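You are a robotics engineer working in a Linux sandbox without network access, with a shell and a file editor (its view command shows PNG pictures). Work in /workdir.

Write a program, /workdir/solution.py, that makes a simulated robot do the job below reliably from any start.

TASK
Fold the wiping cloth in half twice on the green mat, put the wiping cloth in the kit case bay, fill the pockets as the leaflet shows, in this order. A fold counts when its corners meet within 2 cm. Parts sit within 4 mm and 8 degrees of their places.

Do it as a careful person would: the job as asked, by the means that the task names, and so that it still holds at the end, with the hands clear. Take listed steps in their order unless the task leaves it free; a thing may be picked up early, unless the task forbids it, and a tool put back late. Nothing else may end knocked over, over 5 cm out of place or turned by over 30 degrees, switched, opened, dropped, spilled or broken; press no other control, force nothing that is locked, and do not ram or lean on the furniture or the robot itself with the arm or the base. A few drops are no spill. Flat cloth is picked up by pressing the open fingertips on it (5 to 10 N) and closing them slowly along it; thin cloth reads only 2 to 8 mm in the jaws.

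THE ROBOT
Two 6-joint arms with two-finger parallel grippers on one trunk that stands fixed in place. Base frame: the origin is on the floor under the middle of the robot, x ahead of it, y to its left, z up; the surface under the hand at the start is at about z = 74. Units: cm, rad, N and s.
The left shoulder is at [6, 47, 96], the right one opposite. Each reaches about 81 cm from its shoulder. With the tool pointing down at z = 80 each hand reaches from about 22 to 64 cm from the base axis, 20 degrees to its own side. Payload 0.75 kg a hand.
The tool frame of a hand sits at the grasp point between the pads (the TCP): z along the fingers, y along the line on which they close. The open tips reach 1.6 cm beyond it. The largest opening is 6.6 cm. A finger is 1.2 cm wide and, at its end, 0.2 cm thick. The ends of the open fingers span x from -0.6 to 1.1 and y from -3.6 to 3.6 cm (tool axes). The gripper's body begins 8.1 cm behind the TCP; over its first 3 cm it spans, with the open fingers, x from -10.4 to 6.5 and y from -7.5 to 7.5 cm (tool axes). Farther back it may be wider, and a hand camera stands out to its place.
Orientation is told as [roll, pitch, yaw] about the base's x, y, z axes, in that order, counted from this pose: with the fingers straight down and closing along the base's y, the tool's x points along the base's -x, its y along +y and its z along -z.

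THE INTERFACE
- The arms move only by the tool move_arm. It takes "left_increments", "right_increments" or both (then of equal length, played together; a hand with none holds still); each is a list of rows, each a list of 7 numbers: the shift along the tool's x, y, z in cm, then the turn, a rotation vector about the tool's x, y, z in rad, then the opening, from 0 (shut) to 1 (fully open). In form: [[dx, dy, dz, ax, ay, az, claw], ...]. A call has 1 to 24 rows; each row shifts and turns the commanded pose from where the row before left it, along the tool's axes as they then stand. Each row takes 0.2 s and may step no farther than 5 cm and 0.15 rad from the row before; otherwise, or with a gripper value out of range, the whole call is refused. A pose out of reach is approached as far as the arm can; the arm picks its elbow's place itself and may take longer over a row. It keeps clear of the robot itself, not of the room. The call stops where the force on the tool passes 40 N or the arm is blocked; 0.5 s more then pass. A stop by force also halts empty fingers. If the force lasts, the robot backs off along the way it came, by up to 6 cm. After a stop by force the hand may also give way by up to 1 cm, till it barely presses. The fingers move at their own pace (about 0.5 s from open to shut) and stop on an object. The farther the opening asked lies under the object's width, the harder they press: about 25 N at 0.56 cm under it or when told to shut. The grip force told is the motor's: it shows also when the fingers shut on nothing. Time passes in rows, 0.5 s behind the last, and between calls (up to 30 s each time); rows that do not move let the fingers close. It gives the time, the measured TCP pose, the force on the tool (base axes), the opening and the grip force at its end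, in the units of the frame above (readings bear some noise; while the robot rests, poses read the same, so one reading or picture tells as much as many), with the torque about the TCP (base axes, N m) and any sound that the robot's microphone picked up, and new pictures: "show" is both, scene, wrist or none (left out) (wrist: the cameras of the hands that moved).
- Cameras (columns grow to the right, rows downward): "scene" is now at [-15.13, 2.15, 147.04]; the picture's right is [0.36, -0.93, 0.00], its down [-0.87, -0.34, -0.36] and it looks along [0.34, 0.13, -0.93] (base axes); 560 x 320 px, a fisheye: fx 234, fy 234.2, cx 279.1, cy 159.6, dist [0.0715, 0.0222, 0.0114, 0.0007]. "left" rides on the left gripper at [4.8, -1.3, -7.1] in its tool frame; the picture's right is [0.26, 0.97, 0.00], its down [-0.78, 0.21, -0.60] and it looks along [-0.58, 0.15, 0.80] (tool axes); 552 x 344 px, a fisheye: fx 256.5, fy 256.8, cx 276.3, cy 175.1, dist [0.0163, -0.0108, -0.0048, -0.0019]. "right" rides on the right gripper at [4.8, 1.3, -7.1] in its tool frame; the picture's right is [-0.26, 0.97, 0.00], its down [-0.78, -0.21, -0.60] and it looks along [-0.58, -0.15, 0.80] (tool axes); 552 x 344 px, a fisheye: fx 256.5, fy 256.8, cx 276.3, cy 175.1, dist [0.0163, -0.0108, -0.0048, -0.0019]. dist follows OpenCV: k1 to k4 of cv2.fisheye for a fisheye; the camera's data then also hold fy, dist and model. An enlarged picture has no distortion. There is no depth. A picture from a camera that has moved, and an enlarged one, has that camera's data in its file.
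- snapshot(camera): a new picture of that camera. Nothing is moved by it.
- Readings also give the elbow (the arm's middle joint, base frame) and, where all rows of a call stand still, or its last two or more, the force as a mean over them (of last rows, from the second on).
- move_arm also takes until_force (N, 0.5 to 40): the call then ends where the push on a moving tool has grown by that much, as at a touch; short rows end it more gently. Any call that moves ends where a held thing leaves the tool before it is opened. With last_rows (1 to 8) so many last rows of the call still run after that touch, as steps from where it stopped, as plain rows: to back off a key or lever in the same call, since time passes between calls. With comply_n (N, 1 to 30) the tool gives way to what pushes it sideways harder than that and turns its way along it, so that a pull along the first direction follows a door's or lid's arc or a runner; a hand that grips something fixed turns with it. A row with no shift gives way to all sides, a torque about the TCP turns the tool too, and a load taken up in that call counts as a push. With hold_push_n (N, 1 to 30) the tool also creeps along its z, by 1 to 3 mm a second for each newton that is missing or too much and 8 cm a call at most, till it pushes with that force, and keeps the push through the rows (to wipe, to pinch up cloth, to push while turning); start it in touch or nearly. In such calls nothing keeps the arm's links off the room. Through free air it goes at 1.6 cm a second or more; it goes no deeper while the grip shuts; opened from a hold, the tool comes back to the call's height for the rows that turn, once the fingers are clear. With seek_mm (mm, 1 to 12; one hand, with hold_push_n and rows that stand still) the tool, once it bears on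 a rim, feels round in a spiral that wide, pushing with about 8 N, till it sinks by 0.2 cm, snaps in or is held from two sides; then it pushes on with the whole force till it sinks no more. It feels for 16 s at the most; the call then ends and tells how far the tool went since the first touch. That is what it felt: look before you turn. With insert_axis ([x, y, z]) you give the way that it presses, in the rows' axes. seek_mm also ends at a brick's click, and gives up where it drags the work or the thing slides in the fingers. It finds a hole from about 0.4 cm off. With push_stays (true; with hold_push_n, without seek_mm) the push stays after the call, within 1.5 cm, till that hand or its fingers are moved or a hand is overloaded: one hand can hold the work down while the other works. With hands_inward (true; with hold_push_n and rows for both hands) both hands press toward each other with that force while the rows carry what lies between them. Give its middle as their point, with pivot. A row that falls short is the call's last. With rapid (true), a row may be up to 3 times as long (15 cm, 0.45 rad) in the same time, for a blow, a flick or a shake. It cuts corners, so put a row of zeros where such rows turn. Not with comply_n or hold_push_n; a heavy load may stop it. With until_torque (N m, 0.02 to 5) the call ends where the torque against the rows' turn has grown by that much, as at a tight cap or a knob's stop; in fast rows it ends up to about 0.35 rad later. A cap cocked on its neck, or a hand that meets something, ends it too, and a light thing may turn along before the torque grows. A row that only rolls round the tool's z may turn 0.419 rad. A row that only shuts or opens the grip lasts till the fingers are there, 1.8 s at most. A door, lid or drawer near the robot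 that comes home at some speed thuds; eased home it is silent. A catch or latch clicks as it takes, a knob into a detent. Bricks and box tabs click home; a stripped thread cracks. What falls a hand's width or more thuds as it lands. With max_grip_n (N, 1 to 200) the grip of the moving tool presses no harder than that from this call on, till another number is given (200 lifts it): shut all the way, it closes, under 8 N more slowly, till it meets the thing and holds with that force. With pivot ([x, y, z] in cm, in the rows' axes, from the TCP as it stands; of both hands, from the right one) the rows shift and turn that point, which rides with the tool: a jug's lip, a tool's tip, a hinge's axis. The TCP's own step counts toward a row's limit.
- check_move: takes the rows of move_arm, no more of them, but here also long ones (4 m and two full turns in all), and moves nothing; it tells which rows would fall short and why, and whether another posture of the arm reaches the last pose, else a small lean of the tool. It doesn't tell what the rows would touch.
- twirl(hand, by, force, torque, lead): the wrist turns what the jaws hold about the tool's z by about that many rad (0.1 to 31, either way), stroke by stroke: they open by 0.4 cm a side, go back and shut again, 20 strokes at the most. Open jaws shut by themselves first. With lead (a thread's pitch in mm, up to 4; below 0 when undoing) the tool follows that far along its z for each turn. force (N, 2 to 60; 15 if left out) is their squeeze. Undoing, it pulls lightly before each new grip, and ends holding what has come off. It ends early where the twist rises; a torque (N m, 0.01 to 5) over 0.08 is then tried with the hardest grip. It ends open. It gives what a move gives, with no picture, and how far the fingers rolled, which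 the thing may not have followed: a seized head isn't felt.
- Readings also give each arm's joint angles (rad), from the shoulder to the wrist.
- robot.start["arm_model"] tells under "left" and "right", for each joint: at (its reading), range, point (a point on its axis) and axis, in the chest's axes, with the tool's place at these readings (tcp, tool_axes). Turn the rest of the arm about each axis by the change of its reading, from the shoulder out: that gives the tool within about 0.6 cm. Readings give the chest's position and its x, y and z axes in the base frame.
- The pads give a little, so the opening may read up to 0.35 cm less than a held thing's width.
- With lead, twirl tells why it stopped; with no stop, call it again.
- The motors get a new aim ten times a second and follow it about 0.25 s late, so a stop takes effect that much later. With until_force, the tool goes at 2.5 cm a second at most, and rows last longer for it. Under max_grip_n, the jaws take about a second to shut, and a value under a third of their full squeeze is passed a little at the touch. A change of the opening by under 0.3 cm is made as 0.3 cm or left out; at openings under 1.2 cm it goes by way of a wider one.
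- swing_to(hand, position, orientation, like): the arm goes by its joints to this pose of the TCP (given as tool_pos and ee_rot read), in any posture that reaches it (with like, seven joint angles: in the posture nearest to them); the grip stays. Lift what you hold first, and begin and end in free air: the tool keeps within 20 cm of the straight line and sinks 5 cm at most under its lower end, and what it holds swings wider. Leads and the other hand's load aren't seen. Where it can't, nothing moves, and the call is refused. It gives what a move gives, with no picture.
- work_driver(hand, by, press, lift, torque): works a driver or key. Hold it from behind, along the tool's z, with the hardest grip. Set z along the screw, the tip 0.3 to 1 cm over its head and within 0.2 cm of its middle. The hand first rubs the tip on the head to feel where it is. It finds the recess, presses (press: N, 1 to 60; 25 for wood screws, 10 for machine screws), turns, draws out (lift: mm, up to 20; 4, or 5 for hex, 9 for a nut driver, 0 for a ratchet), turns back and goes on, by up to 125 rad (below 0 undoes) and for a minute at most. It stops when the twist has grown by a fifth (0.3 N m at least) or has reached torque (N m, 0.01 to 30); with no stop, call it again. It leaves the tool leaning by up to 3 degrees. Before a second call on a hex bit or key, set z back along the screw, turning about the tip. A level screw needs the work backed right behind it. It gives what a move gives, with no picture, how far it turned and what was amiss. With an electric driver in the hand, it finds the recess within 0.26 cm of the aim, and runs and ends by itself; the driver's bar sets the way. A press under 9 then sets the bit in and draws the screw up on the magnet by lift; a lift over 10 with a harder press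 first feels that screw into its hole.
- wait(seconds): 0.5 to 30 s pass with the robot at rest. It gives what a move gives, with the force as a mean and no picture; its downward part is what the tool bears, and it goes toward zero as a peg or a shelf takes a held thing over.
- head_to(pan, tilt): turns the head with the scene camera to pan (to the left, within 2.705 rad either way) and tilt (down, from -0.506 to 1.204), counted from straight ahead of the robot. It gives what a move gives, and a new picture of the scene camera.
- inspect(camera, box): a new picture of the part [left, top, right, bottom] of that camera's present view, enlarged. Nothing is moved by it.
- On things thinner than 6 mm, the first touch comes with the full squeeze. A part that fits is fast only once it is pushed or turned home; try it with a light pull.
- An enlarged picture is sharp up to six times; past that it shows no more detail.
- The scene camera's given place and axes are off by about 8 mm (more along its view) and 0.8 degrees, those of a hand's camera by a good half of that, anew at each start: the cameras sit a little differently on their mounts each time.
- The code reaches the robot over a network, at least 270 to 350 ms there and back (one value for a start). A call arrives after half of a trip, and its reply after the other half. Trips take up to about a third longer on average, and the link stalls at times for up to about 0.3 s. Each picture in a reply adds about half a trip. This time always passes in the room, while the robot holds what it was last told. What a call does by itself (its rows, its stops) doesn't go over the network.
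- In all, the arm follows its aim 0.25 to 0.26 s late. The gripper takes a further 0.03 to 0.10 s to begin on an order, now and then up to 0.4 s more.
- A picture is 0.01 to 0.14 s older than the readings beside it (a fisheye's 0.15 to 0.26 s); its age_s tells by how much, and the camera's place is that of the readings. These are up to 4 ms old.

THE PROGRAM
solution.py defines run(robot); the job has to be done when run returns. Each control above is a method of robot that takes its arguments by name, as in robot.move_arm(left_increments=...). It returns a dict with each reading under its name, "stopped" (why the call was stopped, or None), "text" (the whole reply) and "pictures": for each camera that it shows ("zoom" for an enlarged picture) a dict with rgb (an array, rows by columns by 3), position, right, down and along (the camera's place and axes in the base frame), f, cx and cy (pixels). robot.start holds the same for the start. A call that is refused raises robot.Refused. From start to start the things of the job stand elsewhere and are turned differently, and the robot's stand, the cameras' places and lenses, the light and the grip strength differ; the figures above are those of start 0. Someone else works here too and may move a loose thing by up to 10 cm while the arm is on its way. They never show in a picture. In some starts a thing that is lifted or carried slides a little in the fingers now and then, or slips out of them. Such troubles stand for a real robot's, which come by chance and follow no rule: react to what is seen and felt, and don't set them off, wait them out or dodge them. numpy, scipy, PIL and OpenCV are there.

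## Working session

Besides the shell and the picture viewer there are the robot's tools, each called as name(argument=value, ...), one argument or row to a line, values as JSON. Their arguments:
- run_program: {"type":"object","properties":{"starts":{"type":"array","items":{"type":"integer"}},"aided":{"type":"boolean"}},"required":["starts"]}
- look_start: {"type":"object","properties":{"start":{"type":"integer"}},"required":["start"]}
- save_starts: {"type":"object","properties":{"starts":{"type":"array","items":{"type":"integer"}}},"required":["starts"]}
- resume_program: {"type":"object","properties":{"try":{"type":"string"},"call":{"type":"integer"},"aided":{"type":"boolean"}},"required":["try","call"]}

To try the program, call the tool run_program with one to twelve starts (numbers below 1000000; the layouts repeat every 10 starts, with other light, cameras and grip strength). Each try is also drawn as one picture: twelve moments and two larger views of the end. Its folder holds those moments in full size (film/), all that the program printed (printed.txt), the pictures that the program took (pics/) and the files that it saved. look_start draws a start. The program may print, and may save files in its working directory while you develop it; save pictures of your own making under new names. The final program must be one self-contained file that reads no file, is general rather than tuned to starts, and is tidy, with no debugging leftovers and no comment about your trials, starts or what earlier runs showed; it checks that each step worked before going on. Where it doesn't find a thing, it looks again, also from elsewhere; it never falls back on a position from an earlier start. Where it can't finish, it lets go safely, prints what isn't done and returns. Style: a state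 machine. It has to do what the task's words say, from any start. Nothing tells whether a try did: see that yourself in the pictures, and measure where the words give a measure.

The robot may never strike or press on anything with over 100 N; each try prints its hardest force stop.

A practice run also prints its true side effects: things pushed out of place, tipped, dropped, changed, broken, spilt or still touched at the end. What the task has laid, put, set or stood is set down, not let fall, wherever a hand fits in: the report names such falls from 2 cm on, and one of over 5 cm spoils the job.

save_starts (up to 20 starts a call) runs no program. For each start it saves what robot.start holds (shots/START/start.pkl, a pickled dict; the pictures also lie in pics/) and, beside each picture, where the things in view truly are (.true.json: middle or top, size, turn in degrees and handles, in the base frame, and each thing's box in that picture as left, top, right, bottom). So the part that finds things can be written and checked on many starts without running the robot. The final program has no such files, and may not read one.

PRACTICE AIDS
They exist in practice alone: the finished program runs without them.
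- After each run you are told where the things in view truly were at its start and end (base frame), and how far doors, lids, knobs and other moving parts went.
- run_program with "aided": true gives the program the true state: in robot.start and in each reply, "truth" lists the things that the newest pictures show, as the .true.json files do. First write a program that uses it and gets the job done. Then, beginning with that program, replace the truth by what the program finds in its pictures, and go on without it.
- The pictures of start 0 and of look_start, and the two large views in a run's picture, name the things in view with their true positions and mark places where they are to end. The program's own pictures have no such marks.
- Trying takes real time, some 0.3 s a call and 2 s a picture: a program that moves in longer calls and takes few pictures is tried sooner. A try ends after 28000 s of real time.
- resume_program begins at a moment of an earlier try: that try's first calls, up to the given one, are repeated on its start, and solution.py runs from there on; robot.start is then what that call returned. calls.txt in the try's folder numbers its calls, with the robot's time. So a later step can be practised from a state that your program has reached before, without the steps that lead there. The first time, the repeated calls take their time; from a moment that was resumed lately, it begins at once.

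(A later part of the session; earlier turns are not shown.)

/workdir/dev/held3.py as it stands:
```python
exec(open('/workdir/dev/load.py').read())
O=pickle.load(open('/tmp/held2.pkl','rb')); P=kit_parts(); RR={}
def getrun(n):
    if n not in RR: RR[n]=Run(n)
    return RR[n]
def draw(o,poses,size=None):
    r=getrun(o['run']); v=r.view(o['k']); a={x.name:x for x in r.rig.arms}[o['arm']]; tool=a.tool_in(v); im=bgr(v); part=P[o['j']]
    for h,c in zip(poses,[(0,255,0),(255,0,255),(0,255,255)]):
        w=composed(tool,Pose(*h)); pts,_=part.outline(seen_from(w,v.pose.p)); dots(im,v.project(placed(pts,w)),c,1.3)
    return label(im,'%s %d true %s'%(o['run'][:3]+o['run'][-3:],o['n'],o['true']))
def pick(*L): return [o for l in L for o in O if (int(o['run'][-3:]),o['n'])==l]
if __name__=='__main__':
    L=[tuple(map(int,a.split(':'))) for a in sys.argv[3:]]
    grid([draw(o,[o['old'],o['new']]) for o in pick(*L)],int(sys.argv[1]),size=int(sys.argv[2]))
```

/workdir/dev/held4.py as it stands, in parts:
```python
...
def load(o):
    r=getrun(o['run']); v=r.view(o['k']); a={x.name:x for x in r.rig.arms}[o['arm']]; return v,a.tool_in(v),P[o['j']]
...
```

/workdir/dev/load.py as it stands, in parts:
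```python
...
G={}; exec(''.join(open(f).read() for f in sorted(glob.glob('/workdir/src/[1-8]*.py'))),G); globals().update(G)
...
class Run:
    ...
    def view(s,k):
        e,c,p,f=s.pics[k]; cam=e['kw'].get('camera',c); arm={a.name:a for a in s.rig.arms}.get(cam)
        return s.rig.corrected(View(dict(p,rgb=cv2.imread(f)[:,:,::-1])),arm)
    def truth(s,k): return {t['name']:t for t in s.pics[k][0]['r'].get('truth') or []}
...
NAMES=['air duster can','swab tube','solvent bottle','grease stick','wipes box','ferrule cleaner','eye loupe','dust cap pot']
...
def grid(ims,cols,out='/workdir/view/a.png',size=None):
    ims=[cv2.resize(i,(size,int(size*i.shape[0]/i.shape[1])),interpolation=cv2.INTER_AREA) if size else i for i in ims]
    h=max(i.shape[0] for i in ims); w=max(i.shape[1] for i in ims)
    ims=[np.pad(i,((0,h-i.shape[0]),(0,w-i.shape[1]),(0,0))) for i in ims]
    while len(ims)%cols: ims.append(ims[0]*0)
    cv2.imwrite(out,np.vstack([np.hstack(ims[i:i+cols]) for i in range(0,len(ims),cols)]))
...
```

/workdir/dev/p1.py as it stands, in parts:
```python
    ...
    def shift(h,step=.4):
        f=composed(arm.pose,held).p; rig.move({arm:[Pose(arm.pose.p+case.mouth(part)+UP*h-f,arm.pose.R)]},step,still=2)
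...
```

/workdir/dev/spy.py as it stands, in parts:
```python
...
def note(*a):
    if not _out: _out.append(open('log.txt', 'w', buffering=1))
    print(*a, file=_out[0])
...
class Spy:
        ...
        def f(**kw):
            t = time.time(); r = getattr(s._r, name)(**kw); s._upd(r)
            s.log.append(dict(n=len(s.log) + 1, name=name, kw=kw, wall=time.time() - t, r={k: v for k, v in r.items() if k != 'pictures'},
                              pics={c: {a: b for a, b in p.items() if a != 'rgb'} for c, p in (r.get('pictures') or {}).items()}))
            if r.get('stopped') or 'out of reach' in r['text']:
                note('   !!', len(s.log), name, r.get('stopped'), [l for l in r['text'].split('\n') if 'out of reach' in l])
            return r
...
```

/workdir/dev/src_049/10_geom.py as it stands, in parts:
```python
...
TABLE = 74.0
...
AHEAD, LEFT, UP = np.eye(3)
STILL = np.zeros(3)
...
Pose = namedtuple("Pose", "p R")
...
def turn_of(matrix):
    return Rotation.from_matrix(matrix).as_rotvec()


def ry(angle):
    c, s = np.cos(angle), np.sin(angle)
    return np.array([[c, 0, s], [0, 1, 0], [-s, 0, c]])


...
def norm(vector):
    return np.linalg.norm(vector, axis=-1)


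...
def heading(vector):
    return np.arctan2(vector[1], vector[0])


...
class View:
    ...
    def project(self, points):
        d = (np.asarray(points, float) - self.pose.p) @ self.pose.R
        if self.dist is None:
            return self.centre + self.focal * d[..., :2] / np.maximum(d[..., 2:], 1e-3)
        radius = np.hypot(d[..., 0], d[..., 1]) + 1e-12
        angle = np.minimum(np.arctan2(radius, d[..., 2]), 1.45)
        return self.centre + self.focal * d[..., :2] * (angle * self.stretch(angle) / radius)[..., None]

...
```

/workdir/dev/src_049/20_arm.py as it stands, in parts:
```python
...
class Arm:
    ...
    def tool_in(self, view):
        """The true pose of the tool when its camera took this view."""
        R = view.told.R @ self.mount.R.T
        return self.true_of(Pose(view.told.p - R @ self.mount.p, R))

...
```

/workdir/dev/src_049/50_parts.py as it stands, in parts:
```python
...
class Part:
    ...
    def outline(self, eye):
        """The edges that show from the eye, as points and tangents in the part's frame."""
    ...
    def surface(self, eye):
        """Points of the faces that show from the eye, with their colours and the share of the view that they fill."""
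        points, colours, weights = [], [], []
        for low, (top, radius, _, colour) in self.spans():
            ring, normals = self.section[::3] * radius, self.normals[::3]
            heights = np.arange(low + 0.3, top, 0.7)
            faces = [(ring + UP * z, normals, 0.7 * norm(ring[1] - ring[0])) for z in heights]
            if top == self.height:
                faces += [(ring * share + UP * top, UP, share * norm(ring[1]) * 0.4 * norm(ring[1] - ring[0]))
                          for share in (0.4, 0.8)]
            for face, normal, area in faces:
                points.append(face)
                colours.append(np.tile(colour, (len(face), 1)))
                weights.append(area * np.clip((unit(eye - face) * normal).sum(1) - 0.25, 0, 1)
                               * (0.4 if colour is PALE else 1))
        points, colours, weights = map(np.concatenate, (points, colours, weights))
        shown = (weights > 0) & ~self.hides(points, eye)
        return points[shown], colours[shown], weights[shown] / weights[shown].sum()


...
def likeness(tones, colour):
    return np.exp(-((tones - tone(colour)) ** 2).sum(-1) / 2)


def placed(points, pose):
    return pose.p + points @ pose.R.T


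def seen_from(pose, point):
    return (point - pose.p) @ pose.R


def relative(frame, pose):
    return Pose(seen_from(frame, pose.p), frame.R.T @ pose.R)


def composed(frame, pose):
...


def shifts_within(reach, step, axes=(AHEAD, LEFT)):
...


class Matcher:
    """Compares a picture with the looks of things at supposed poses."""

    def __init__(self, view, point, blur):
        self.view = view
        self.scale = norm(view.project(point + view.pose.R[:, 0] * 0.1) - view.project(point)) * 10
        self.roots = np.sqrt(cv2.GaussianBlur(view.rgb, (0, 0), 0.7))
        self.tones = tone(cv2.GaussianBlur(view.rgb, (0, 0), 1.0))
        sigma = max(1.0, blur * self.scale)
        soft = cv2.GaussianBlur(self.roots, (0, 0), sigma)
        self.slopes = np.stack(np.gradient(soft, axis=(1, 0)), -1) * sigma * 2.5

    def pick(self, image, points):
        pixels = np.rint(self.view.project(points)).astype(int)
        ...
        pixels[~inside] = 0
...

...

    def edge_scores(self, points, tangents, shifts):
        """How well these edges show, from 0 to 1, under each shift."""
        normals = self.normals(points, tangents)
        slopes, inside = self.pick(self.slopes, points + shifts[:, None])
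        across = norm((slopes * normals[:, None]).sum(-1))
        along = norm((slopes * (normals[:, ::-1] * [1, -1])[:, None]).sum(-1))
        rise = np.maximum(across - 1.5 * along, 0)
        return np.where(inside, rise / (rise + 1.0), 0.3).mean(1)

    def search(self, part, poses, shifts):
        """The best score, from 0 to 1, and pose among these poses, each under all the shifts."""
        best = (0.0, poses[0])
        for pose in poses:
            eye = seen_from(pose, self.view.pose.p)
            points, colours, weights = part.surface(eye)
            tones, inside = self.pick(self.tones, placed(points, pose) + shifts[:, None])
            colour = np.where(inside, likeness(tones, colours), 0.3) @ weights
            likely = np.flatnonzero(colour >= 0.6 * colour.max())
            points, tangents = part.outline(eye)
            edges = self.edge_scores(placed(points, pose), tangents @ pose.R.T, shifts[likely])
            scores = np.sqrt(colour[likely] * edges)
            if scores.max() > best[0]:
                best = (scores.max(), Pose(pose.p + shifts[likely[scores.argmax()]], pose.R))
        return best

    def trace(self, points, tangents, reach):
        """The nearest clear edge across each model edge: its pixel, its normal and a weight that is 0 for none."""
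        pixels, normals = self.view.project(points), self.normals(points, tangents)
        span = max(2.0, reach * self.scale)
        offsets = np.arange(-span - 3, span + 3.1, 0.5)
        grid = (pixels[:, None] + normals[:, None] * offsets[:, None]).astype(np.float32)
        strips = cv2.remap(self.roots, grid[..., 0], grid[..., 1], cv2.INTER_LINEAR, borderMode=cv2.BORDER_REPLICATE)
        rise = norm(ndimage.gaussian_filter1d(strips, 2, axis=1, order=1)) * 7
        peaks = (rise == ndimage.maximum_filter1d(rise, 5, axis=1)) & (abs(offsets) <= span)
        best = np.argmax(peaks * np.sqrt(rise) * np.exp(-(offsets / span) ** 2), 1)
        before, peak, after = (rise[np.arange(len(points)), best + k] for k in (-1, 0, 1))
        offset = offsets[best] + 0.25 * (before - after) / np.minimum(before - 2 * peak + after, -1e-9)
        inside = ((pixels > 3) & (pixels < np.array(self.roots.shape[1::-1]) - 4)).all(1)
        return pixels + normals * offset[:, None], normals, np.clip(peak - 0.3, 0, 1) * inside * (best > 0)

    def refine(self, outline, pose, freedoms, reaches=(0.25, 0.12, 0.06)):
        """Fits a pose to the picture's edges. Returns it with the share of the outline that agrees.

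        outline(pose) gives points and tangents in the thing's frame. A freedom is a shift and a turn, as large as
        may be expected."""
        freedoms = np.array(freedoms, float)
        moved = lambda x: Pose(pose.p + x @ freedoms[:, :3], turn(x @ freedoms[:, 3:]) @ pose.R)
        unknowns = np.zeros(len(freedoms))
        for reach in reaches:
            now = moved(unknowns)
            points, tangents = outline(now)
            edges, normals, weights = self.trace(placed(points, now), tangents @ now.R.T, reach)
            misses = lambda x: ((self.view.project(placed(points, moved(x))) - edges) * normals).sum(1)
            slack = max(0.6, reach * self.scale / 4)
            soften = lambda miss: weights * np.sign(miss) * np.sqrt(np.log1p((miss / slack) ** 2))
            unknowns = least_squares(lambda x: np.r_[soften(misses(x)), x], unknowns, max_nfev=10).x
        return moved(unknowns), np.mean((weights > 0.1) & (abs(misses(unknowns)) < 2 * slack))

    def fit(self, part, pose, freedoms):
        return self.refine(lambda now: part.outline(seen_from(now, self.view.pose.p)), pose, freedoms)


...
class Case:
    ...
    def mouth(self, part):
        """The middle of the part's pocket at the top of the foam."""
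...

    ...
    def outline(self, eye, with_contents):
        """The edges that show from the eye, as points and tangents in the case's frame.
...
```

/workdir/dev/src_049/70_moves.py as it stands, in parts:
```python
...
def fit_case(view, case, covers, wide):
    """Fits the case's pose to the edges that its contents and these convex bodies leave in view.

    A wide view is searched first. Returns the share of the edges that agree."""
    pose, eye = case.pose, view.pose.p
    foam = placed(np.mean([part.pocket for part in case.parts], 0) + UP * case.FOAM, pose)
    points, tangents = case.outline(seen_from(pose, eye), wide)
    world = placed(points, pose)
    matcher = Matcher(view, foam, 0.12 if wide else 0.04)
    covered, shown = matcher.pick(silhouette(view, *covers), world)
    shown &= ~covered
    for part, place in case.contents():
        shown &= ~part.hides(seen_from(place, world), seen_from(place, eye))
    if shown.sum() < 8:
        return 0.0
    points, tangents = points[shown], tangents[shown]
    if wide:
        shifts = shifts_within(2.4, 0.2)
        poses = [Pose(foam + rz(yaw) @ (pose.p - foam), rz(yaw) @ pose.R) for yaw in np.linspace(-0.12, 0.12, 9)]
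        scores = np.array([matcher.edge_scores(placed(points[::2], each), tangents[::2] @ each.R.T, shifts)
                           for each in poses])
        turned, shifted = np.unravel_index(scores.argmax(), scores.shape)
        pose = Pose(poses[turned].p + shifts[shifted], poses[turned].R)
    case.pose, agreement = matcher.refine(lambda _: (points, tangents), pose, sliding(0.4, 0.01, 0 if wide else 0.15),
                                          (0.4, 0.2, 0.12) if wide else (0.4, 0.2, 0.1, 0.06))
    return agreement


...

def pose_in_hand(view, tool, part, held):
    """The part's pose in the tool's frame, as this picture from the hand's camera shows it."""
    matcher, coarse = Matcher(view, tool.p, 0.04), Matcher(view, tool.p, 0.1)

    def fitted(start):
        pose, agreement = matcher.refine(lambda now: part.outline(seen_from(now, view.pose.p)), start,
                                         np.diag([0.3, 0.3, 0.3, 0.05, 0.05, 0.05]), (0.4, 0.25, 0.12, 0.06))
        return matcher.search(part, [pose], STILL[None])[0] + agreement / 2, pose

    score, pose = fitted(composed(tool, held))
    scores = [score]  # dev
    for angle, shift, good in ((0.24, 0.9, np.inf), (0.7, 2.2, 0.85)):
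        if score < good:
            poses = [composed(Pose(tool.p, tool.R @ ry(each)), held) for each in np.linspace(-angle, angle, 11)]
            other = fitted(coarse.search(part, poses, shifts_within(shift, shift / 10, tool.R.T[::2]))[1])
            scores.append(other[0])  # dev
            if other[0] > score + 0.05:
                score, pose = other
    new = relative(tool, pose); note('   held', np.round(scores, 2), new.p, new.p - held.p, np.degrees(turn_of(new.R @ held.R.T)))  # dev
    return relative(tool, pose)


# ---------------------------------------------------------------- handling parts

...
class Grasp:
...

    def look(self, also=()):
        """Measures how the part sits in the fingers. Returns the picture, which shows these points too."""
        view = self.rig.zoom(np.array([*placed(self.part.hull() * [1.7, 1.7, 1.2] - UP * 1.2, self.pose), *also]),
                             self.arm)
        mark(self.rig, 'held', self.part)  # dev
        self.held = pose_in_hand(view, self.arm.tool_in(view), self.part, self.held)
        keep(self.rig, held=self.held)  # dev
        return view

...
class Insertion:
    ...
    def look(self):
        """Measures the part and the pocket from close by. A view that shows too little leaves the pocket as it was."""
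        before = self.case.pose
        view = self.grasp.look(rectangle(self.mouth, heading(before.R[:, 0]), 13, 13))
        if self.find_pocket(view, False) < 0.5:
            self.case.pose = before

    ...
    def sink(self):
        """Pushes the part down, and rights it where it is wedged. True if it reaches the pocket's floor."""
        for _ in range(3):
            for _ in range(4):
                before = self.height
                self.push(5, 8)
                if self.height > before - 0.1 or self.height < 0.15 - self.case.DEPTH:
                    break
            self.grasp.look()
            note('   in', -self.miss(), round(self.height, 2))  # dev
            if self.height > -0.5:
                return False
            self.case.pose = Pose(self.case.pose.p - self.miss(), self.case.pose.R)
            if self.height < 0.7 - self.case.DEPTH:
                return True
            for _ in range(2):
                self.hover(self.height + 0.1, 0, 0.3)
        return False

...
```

```bash
cd /workdir; python3 - <<'E'
s=open('src/50_parts.py').read()
def rep(a,b):
    global s
    assert s.count(a)==1,(s.count(a),a); s=s.replace(a,b)
rep('''with their colours and the share of the view that they fill."""''','''with their colours and the areas that they fill in its view."""''')
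rep("return points[shown], colours[shown], weights[shown] / weights[shown].sum()","return points[shown], colours[shown], weights[shown]")
rep('''    def edge_scores(self, points, tangents, shifts):
        """How well these edges show, from 0 to 1, under each shift."""''','''    def colour_scores(self, points, colours, shifts):
        """How well each of these colours shows, from 0 to 1, under each shift."""
        tones, inside = self.pick(self.tones, points + shifts[:, None])
        return np.where(inside, likeness(tones, colours), self.CHANCE)

    def edge_scores(self, points, tangents, shifts):
        """How well each of these edges shows, from 0 to 1, under each shift."""''')
rep("return np.where(inside, rise / (rise + 1.0), 0.3).mean(1)","return np.where(inside, rise / (rise + 1.0), self.CHANCE)")
rep('''    """Compares a picture with the looks of things at supposed poses."""

''','''    """Compares a picture with the looks of things at supposed poses."""

    CHANCE = 0.3

''')
rep('''            points, colours, weights = part.surface(eye)
            tones, inside = self.pick(self.tones, placed(points, pose) + shifts[:, None])
            colour = np.where(inside, likeness(tones, colours), 0.3) @ weights
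''','''            points, colours, areas = part.surface(eye)
            colour = self.colour_scores(placed(points, pose), colours, shifts) @ areas / areas.sum()
''')
rep("shifts[likely])\n            scores","shifts[likely]).mean(1)\n            scores")
rep('''    def trace(self, points''','''    def outline(self, part, pose, floor):
        """The part's edges that show above the level of the floor, in its own frame."""
        points, tangents = part.outline(seen_from(pose, self.view.pose.p))
        shown = placed(points, pose)[:, 2] > floor
        return points[shown], tangents[shown]

    def evidence(self, part, pose, shifts, floor):
        """How much of a close picture the part explains under each shift.

        Its faces and edges count by their size in the picture, so that a pose gains nothing by hiding them."""
        eye = self.view.pose.p
        points, colours, areas = part.surface(seen_from(pose, eye))
        points = placed(points, pose)
        areas = areas * (points[:, 2] > floor) * (8 / norm(points - eye)) ** 2
        faces = (self.colour_scores(points, colours, shifts) - self.CHANCE) @ areas
        points, tangents = self.outline(part, pose, floor)
        points = placed(points, pose)
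        spots = self.view.project(points) / self.scale
        lengths = 1 / np.exp(-(norm(spots[:, None] - spots) / 0.3) ** 2).sum(1)
        return faces + (self.edge_scores(points, tangents @ pose.R.T, shifts) - self.CHANCE) @ lengths

    def trace(self, points''')
rep('''    def refine(self, outline, pose, freedoms, reaches=(0.25, 0.12, 0.06)):''','''    def refine(self, outline, pose, freedoms, reaches):''')
rep('''    def fit(self, part, pose, freedoms):
        return self.refine(lambda now: part.outline(seen_from(now, self.view.pose.p)), pose, freedoms)
''','''    def fit(self, part, pose, freedoms, reaches=(0.25, 0.12, 0.06), floor=0.0):
        return self.refine(lambda now: self.outline(part, now, floor), pose, freedoms, reaches)
''')
open('src/50_parts.py','w').write(s)

s=open('src/70_moves.py').read()
rep("tangents[::2] @ each.R.T, shifts)\n                           for each in poses])","tangents[::2] @ each.R.T, shifts).mean(1)\n                           for each in poses])")
a=s.index("def pose_in_hand"); b=s.index("# ---------------------------------------------------------------- handling parts")
s=s[:a]+'''def pose_in_hand(view, tool, part, held, floor):
    """The part's pose in the tool's frame, by what this picture from the hand's camera shows above the floor.

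    The part may have slid or turned between the pads. It counts as unmoved where the picture does not show it."""
    matcher, coarse = Matcher(view, tool.p, 0.04), Matcher(view, tool.p, 0.1)
    shifts = shifts_within(1.5, 0.15, tool.R.T[::2])

    def fitted(start, doubt):
        pose = matcher.fit(part, start, np.diag([0.3] * 3 + [0.05] * 3), (0.4, 0.25, 0.12, 0.06), floor)[0]
        return matcher.evidence(part, pose, STILL[None], floor)[0] - doubt, relative(tool, pose)

    fits = [(LEAST_EVIDENCE, held), fitted(composed(tool, held), 0.0)]
    for angle in np.linspace(-0.6, 0.6, 9):
        pose = composed(Pose(tool.p, tool.R @ ry(angle)), held)
        fits.append(fitted(Pose(pose.p + shifts[coarse.evidence(part, pose, shifts, floor).argmax()], pose.R), 2.5))
    new = max(fits, key=lambda fit: fit[0])[1]; note('   held', np.round([fits[1][0], max(f[0] for f in fits[2:])], 1), new.p, new.p - held.p, np.degrees(turn_of(new.R @ held.R.T)))  # dev
    return max(fits, key=lambda fit: fit[0])[1]


'''.replace("LEAST_EVIDENCE","3.0")+s[b:]
rep("def look(self, also=()):","def look(self, also=(), floor=0.0):")
rep("self.part, self.held)\n        keep","self.part, self.held, floor)\n        keep")
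rep("            self.grasp.look()\n            note('   in'","            self.grasp.look(floor=self.mouth[2] + 0.05)\n            note('   in'")
open('src/70_moves.py','w').write(s)
E
cat > dev/held5.py <<'E'
exec(open('/workdir/dev/held3.py').read().split("if __name__")[0])
import time
from multiprocessing import Pool
LOG=[]; G['note']=lambda *a:LOG.append(a)
def tiltof(w): return np.degrees(np.arccos(np.clip(w.R[2,2],-1,1)))
def one(a):
    o,kind=a; r=getrun(o['run']); v=r.view(o['k']); tool={x.name:x for x in r.rig.arms}[o['arm']].tool_in(v); part=P[o['j']]
    held=Pose(*o['old']); floor=TABLE+3.65 if o['sunk'] else 0; piv=placed(UP*(part.hold+1),held); h=held
    if kind[0]=='r': Q=ry(np.radians(kind[1])); h=Pose(piv+Q@(held.p-piv),Q@held.R)
    if kind[0]=='s': h=Pose(held.p+tool.R.T@UP*kind[1],held.R)
    new=pose_in_hand(v,tool,part,h,floor); w=composed(tool,new)
    return dict(o=o,kind=kind,tilt=tiltof(w),ev=LOG[-1][1],foot=w.p-composed(tool,held).p,dr=np.degrees(turn_of(new.R@held.R.T)))
if __name__=='__main__':
    rng=np.random.default_rng(1); good=[o for o in O if abs(o['t0']-o['true'])<4 and (o['j']<7 or rng.random()<.4)]
    K=[('r',12),('r',-12),('r',25),('r',-25),('s',.5),('s',1.2)]
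    jobs=[(o,('0',0)) for o in good if rng.random()<.5]+[(o,K[rng.integers(6)]) for o in good if rng.random()<.35]
    jobs.sort(key=lambda a:a[0]['run']); t=time.time(); print(len(jobs))
    with Pool(2) as p: R=p.map(one,jobs,20)
    pickle.dump(R,open('/tmp/held5.pkl','wb')); print(time.time()-t)
E
OMP_NUM_THREADS=1 python3 dev/held5.py
cat > /tmp/b.py <<'E'
import pickle,numpy as np
np.set_printoptions(precision=1,suppress=True,linewidth=200)
R=pickle.load(open('/tmp/held5.pkl','rb'))
for j in range(8):
    for sunk in (0,1):
        X=[r for r in R if r['o']['j']==j and r['kind'][0]=='0' and r['o']['sunk']==sunk]; e=np.array([abs(r['tilt']-r['o']['true']) for r in X]); ev=np.array([r['ev'][0] for r in X])
        print(j,'S' if sunk else ' ',len(X),'err med %.1f max %.1f'%(np.median(e),e.max()),'ev',np.percentile(ev,[0,10,50]),'alt taken',sum(r['ev'][1]>r['ev'][0] for r in X),'dz',np.percentile([r['foot'][2] for r in X],[0,50,100]))
for k in sorted({r['kind'] for r in R}):
    X=[r for r in R if r['kind']==k]; bad=[r for r in X if abs(r['tilt']-r['o']['true'])>6 or abs(r['foot'][2])>.5]
    print(k,len(X),'bad',[(r['o']['j'],'S'*r['o']['sunk'],int(r['dr'][1]),round(r['foot'][2],1)) for r in bad])
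E
python3 /tmp/b.py
```

```text
1018
246.037584066391
0   48 err med 0.3 max 0.8 ev [17.3 18.6 21.6] alt taken 0 dz [-0.1  0.   0.1]
0 S 9 err med 0.7 max 1.2 ev [13.1 14.8 18.5] alt taken 0 dz [-0.   0.   0.1]
1   49 err med 0.8 max 10.0 ev [ 5.3  8.9 11.4] alt taken 4 dz [-0.4 -0.   0.3]
1 S 9 err med 0.3 max 2.0 ev [ 9.5  9.5 10.4] alt taken 0 dz [-0.   0.   0.1]
2   69 err med 0.3 max 1.0 ev [ 0.5 20.1 22.6] alt taken 2 dz [-1.4  0.   0.2]
2 S 11 err med 0.5 max 1.4 ev [18.4 20.  20.7] alt taken 0 dz [-0.   0.   0.1]
3   63 err med 0.7 max 3.1 ev [ 9.7 11.3 14.2] alt taken 1 dz [-0.6 -0.   0.2]
3 S 9 err med 4.3 max 6.0 ev [ 9.5  9.5 11.7] alt taken 2 dz [0.  0.1 0.1]
4   68 err med 0.8 max 1.9 ev [11.  12.7 14.9] alt taken 1 dz [-0.1  0.   0.2]
4 S 12 err med 1.1 max 2.1 ev [-8.7 11.4 13.2] alt taken 1 dz [-0.  -0.   0.1]
5   79 err med 0.3 max 1.2 ev [ 7.9 10.  11.4] alt taken 0 dz [-0.2  0.   0.2]
5 S 11 err med 1.5 max 2.7 ev [7.6 7.8 9.2] alt taken 0 dz [0.  0.1 0.1]
6   73 err med 1.6 max 4.5 ev [ 5.7  7.6 10.6] alt taken 1 dz [-0.5  0.   0.2]
6 S 11 err med 1.3 max 2.7 ev [4.6 5.7 6.4] alt taken 0 dz [-0.2 -0.1 -0. ]
7   55 err med 0.6 max 2.6 ev [ 6.2 11.8 14. ] alt taken 4 dz [-0.1 -0.   0.8]
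7 S 10 err med 1.3 max 2.8 ev [ 1.7  9.4 10.9] alt taken 1 dz [0.  0.  1.6]
('0', 0) 586 bad [(2, '', 0, np.float64(-0.8)), (6, '', -1, np.float64(-0.5)), (7, 'S', 0, np.float64(1.6)), (7, '', 0, np.float64(0.8)), (3, '', 0, np.float64(-0.6)), (2, '', -3, np.float64(-1.4)), (1, '', 12, np.float64(-0.0))]
('r', -25) 69 bad [(1, 'S', 7, np.float64(0.3))]
('r', -12) 66 bad [(7, '', 0, np.float64(0.8))]
('r', 12) 69 bad [(1, 'S', 7, np.float64(0.2)), (3, '', 11, np.float64(0.2))]
('r', 25) 71 bad [(6, 'S', 13, np.float64(0.0)), (6, '', 10, np.float64(0.1)), (6, '', 11, np.float64(0.2))]
('s', 0.5) 72 bad [(7, '', 0, np.float64(0.6))]
('s', 1.2) 85 bad [(7, 'S', 0, np.float64(1.5))]
```

```bash
cd /workdir; cat > /tmp/c.py <<'E'
exec(open('/workdir/dev/held3.py').read().split("if __name__")[0])
R=pickle.load(open('/tmp/held5.pkl','rb')); G['note']=lambda *a:0; ims=[]
for x in R:
    o=x['o']
    if x['kind'][0]=='0' and (abs(x['foot'][2])>.45 or (x['ev'][1]>x['ev'][0] and abs(x['dr'][1])>4)):
        r=getrun(o['run']); v=r.view(o['k']); tool={x.name:x for x in r.rig.arms}[o['arm']].tool_in(v)
        new=pose_in_hand(v,tool,P[o['j']],Pose(*o['old']),TABLE+3.65 if o['sunk'] else 0)
        t=r.truth(o['k'])[NAMES[o['j']]]
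        print(o['run'],o['n'],o['j'],o['first'],x['ev'],x['dr'].round(),x['foot'],'centre z est %.2f true %.1f'%(placed(UP*P[o['j']].height/2,composed(tool,new))[2],t['centre'][2]))
        ims.append(draw(o,[o['old'],new]))
grid(ims,4,size=420)
E
python3 /tmp/c.py
```

```text
048_start300 150 2 False [20.3 17.8] [-0.  1.  1.] [-0.    0.07 -0.81] centre z est 87.87 true 87.7
048_start300 856 6 True [7.6 9.9] [ 1. -2.  2.] [-0.24  0.07 -0.51] centre z est 85.27 true 85.1
048_start302 249 3 False [9.5 9.6] [-0.  9.  0.] [-0.48 -0.79  0.1 ] centre z est 78.91 true 78.9
048_start305 580 7 False [ 1.7 10.8] [ 1. -1. -1.] [0.11 0.06 1.58] centre z est 78.96 true 78.8
048_start305 626 7 False [16.7 14.3] [ 1.  0. -2.] [-0.08  0.03  0.78] centre z est 89.86 true 89.9
048_start307 638 7 False [ 6.8 12.2] [-5.  6.  0.] [-0.47  0.35 -0.03] centre z est 90.55 true 90.5
048_start341 218 3 True [11.2  8.5] [-2.  1. -0.] [-0.1   0.19 -0.6 ] centre z est 83.11 true 82.9
049_start360 424 2 True [ 0.5 16.7] [-0. -3.  0.] [-0.07 -0.01 -1.36] centre z est 84.20 true 84.1
049_start382 434 3 False [ 9.5 10. ] [-3.  7.  0.] [-0.56 -0.47  0.1 ] centre z est 78.91 true 78.9
049_start426 275 1 False [5.3 8.5] [-2. 12. -4.] [-0.03 -1.06 -0.02] centre z est 83.97 true 83.8
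049_start459 273 1 False [5.6 6.3] [-1.  5.  0.] [ 0.03  0.03 -0.19] centre z est 84.12 true 83.9
```

View /workdir/view/a.png

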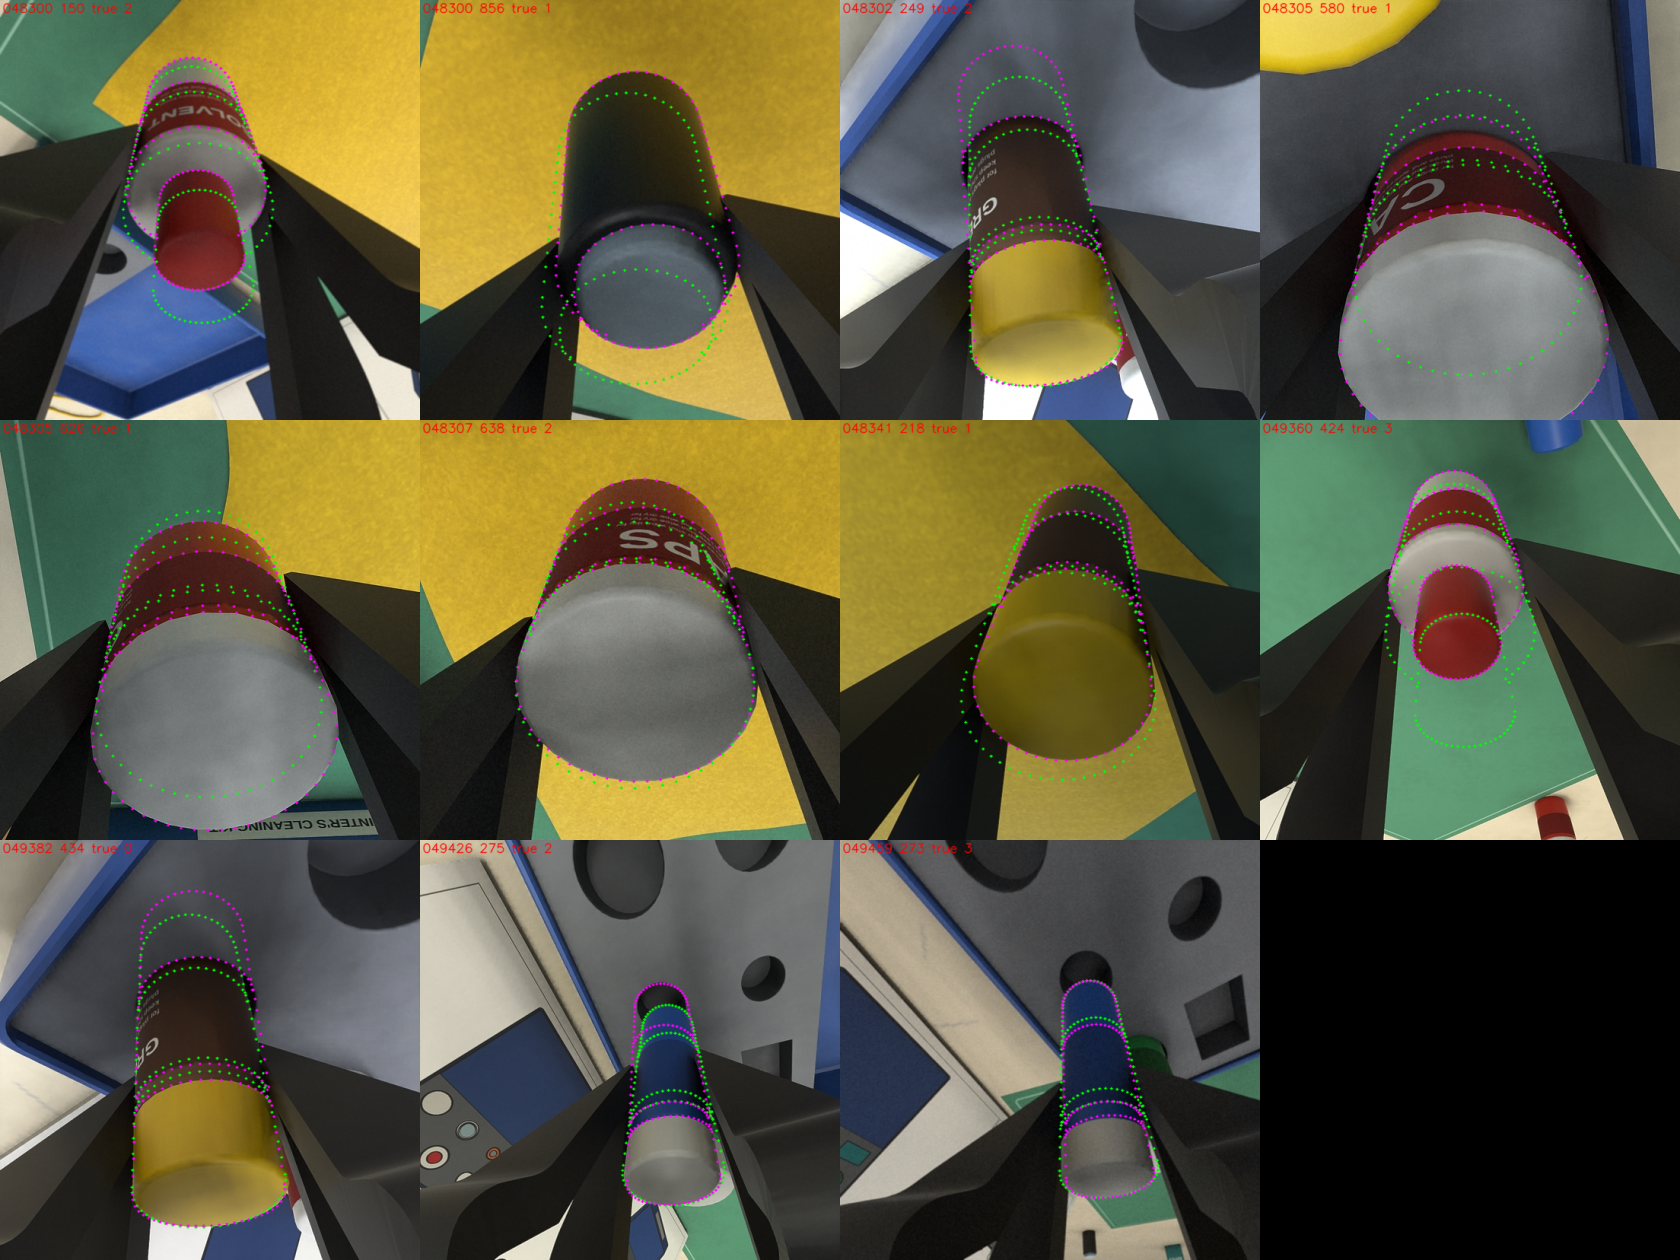

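```bash
cd /workdir; python3 - <<'E'
s=open('src/70_moves.py').read()
def rep(a,b):
    global s
    assert s.count(a)==1,(s.count(a),a); s=s.replace(a,b)
rep("def pose_in_hand(view, tool, part, held, floor):","def pose_in_hand(view, tool, part, held, floor, may_turn):")
rep("The part may have slid or turned between the pads.","The part may have slid between the pads.")
rep("for angle in np.linspace(-0.6, 0.6, 9):","for angle in np.linspace(-0.6, 0.6, 9) if may_turn else [0.0]:")
rep("def look(self, also=(), floor=0.0):","def look(self, also=(), floor=0.0, may_turn=True):")
rep("self.held, floor)\n        keep","self.held, floor, may_turn)\n        keep")
rep("heading(before.R[:, 0]), 13, 13))","heading(before.R[:, 0]), 13, 13), may_turn=False)")
rep("self.grasp.look(floor=self.mouth[2] + 0.05)","self.grasp.look(floor=self.mouth[2] + min(-self.height, 1.0))")
open('src/70_moves.py','w').write(s)
s=open('dev/held5.py').read()
rep("floor=TABLE+3.65 if o['sunk'] else 0;","floor=TABLE+3.6+min(1,TABLE+3.6-composed(tool,held).p[2]) if o['sunk'] else 0;")
rep("part,h,floor)","part,h,floor,not o['pocket'])")
rep("jobs=[(o,('0',0)) for o in good if rng.random()<.5]+[(o,K[rng.integers(6)]) for o in good if rng.random()<.35]",
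    "jobs=[(o,('0',0)) for o in good if o['sunk'] or o['pocket']]+[(o,K[rng.integers(6)]) for o in good if o['sunk']]+[(o,K[rng.integers(4,6)]) for o in good if o['pocket'] and rng.random()<.5]")
open('dev/held5.py','w').write(s)
E
OMP_NUM_THREADS=1 python3 dev/held5.py; sed -i 's/round(r\[.foot.\]\[2\],1))/float(round(r["foot"][2],1)))/' /tmp/b.py; python3 /tmp/b.py
```

```text
1222
156.95033621788025
0   69 err med 0.4 max 0.8 ev [ 1.8 18.5 21.2] alt taken 2 dz [-0.4  0.   0.1]
0 S 22 err med 0.8 max 1.2 ev [12.8 15.3 18. ] alt taken 0 dz [-0.   0.   0.1]
1   68 err med 1.1 max 2.8 ev [ 5.3  8.6 11.1] alt taken 4 dz [-0.4 -0.   0.3]
1 S 23 err med 4.0 max 10.5 ev [6.9 8.4 9.6] alt taken 1 dz [0.  0.1 0.3]
2   69 err med 0.3 max 0.7 ev [ 0.5 20.6 23. ] alt taken 1 dz [-1.4  0.   0.2]
2 S 23 err med 0.7 max 1.8 ev [15.3 16.  17.4] alt taken 0 dz [-0.   0.   0.1]
3   69 err med 0.6 max 2.0 ev [ 9.6 10.4 12.4] alt taken 1 dz [-0.6 -0.   0.1]
3 S 21 err med 2.0 max 4.3 ev [ 8.1  8.7 10.3] alt taken 0 dz [-0.   0.   0.1]
4   85 err med 0.7 max 2.4 ev [ 7.3 12.3 14.6] alt taken 1 dz [-0.4  0.   0.2]
4 S 25 err med 0.9 max 2.1 ev [-8.   9.9 13.1] alt taken 2 dz [-0.  -0.   0.1]
5   80 err med 0.3 max 0.9 ev [ 7.9  9.3 11. ] alt taken 0 dz [-0.2  0.   0.2]
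5 S 23 err med 1.6 max 2.7 ev [6.8 7.2 8.7] alt taken 0 dz [0.  0.1 0.1]
6   77 err med 1.5 max 3.3 ev [5.6 6.9 8.8] alt taken 1 dz [-0.5  0.1  0.2]
6 S 20 err med 1.5 max 4.2 ev [4.1 5.2 6. ] alt taken 0 dz [-0.3 -0.1 -0. ]
7   72 err med 0.6 max 6.3 ev [ 6.2 11.3 13.6] alt taken 3 dz [-0.3 -0.   0.7]
7 S 18 err med 1.6 max 3.6 ev [ 1.4  9.9 10.9] alt taken 1 dz [0.  0.  1.6]
('0', 0) 764 bad [(6, '', -1, -0.5), (7, 'S', 0, 1.5), (7, 'S', 2, 1.6), (7, '', 0, 0.7), (3, '', 0, -0.6), (1, 'S', 6, 0.1), (2, '', -3, -1.4), (7, '', -4, -0.1), (1, 'S', 5, 0.1), (1, 'S', 8, 0.3)]
('r', -25) 23 bad [(6, 'S', -12, -0.1)]
('r', -12) 34 bad [(4, 'S', -12, 0.1), (1, 'S', -5, 0.3), (3, 'S', -12, 0.2)]
('r', 12) 28 bad [(1, 'S', 6, 0.2), (6, 'S', 5, -0.1)]
('r', 25) 38 bad [(1, 'S', 6, 0.3), (3, 'S', 8, 0.1), (7, 'S', 0, 1.5), (7, 'S', 0, 1.6), (6, 'S', 13, 0.2), (4, 'S', 25, 0.4), (3, 'S', -10, 0.2)]
('s', 0.5) 174 bad [(6, '', -1, -0.5), (1, '', 0, 0.5), (3, 'S', 8, 0.1), (1, '', -1, 0.5), (1, '', -1, 0.6), (1, '', -1, 0.5), (1, 'S', 6, 0.2)]
('s', 1.2) 161 bad [(7, '', 0, 0.8), (2, '', -2, -1.3), (1, 'S', -5, 1.2), (1, 'S', 8, 0.3), (1, '', 0, 0.5), (6, 'S', 8, 0.1), (6, 'S', 0, 1.2)]
```

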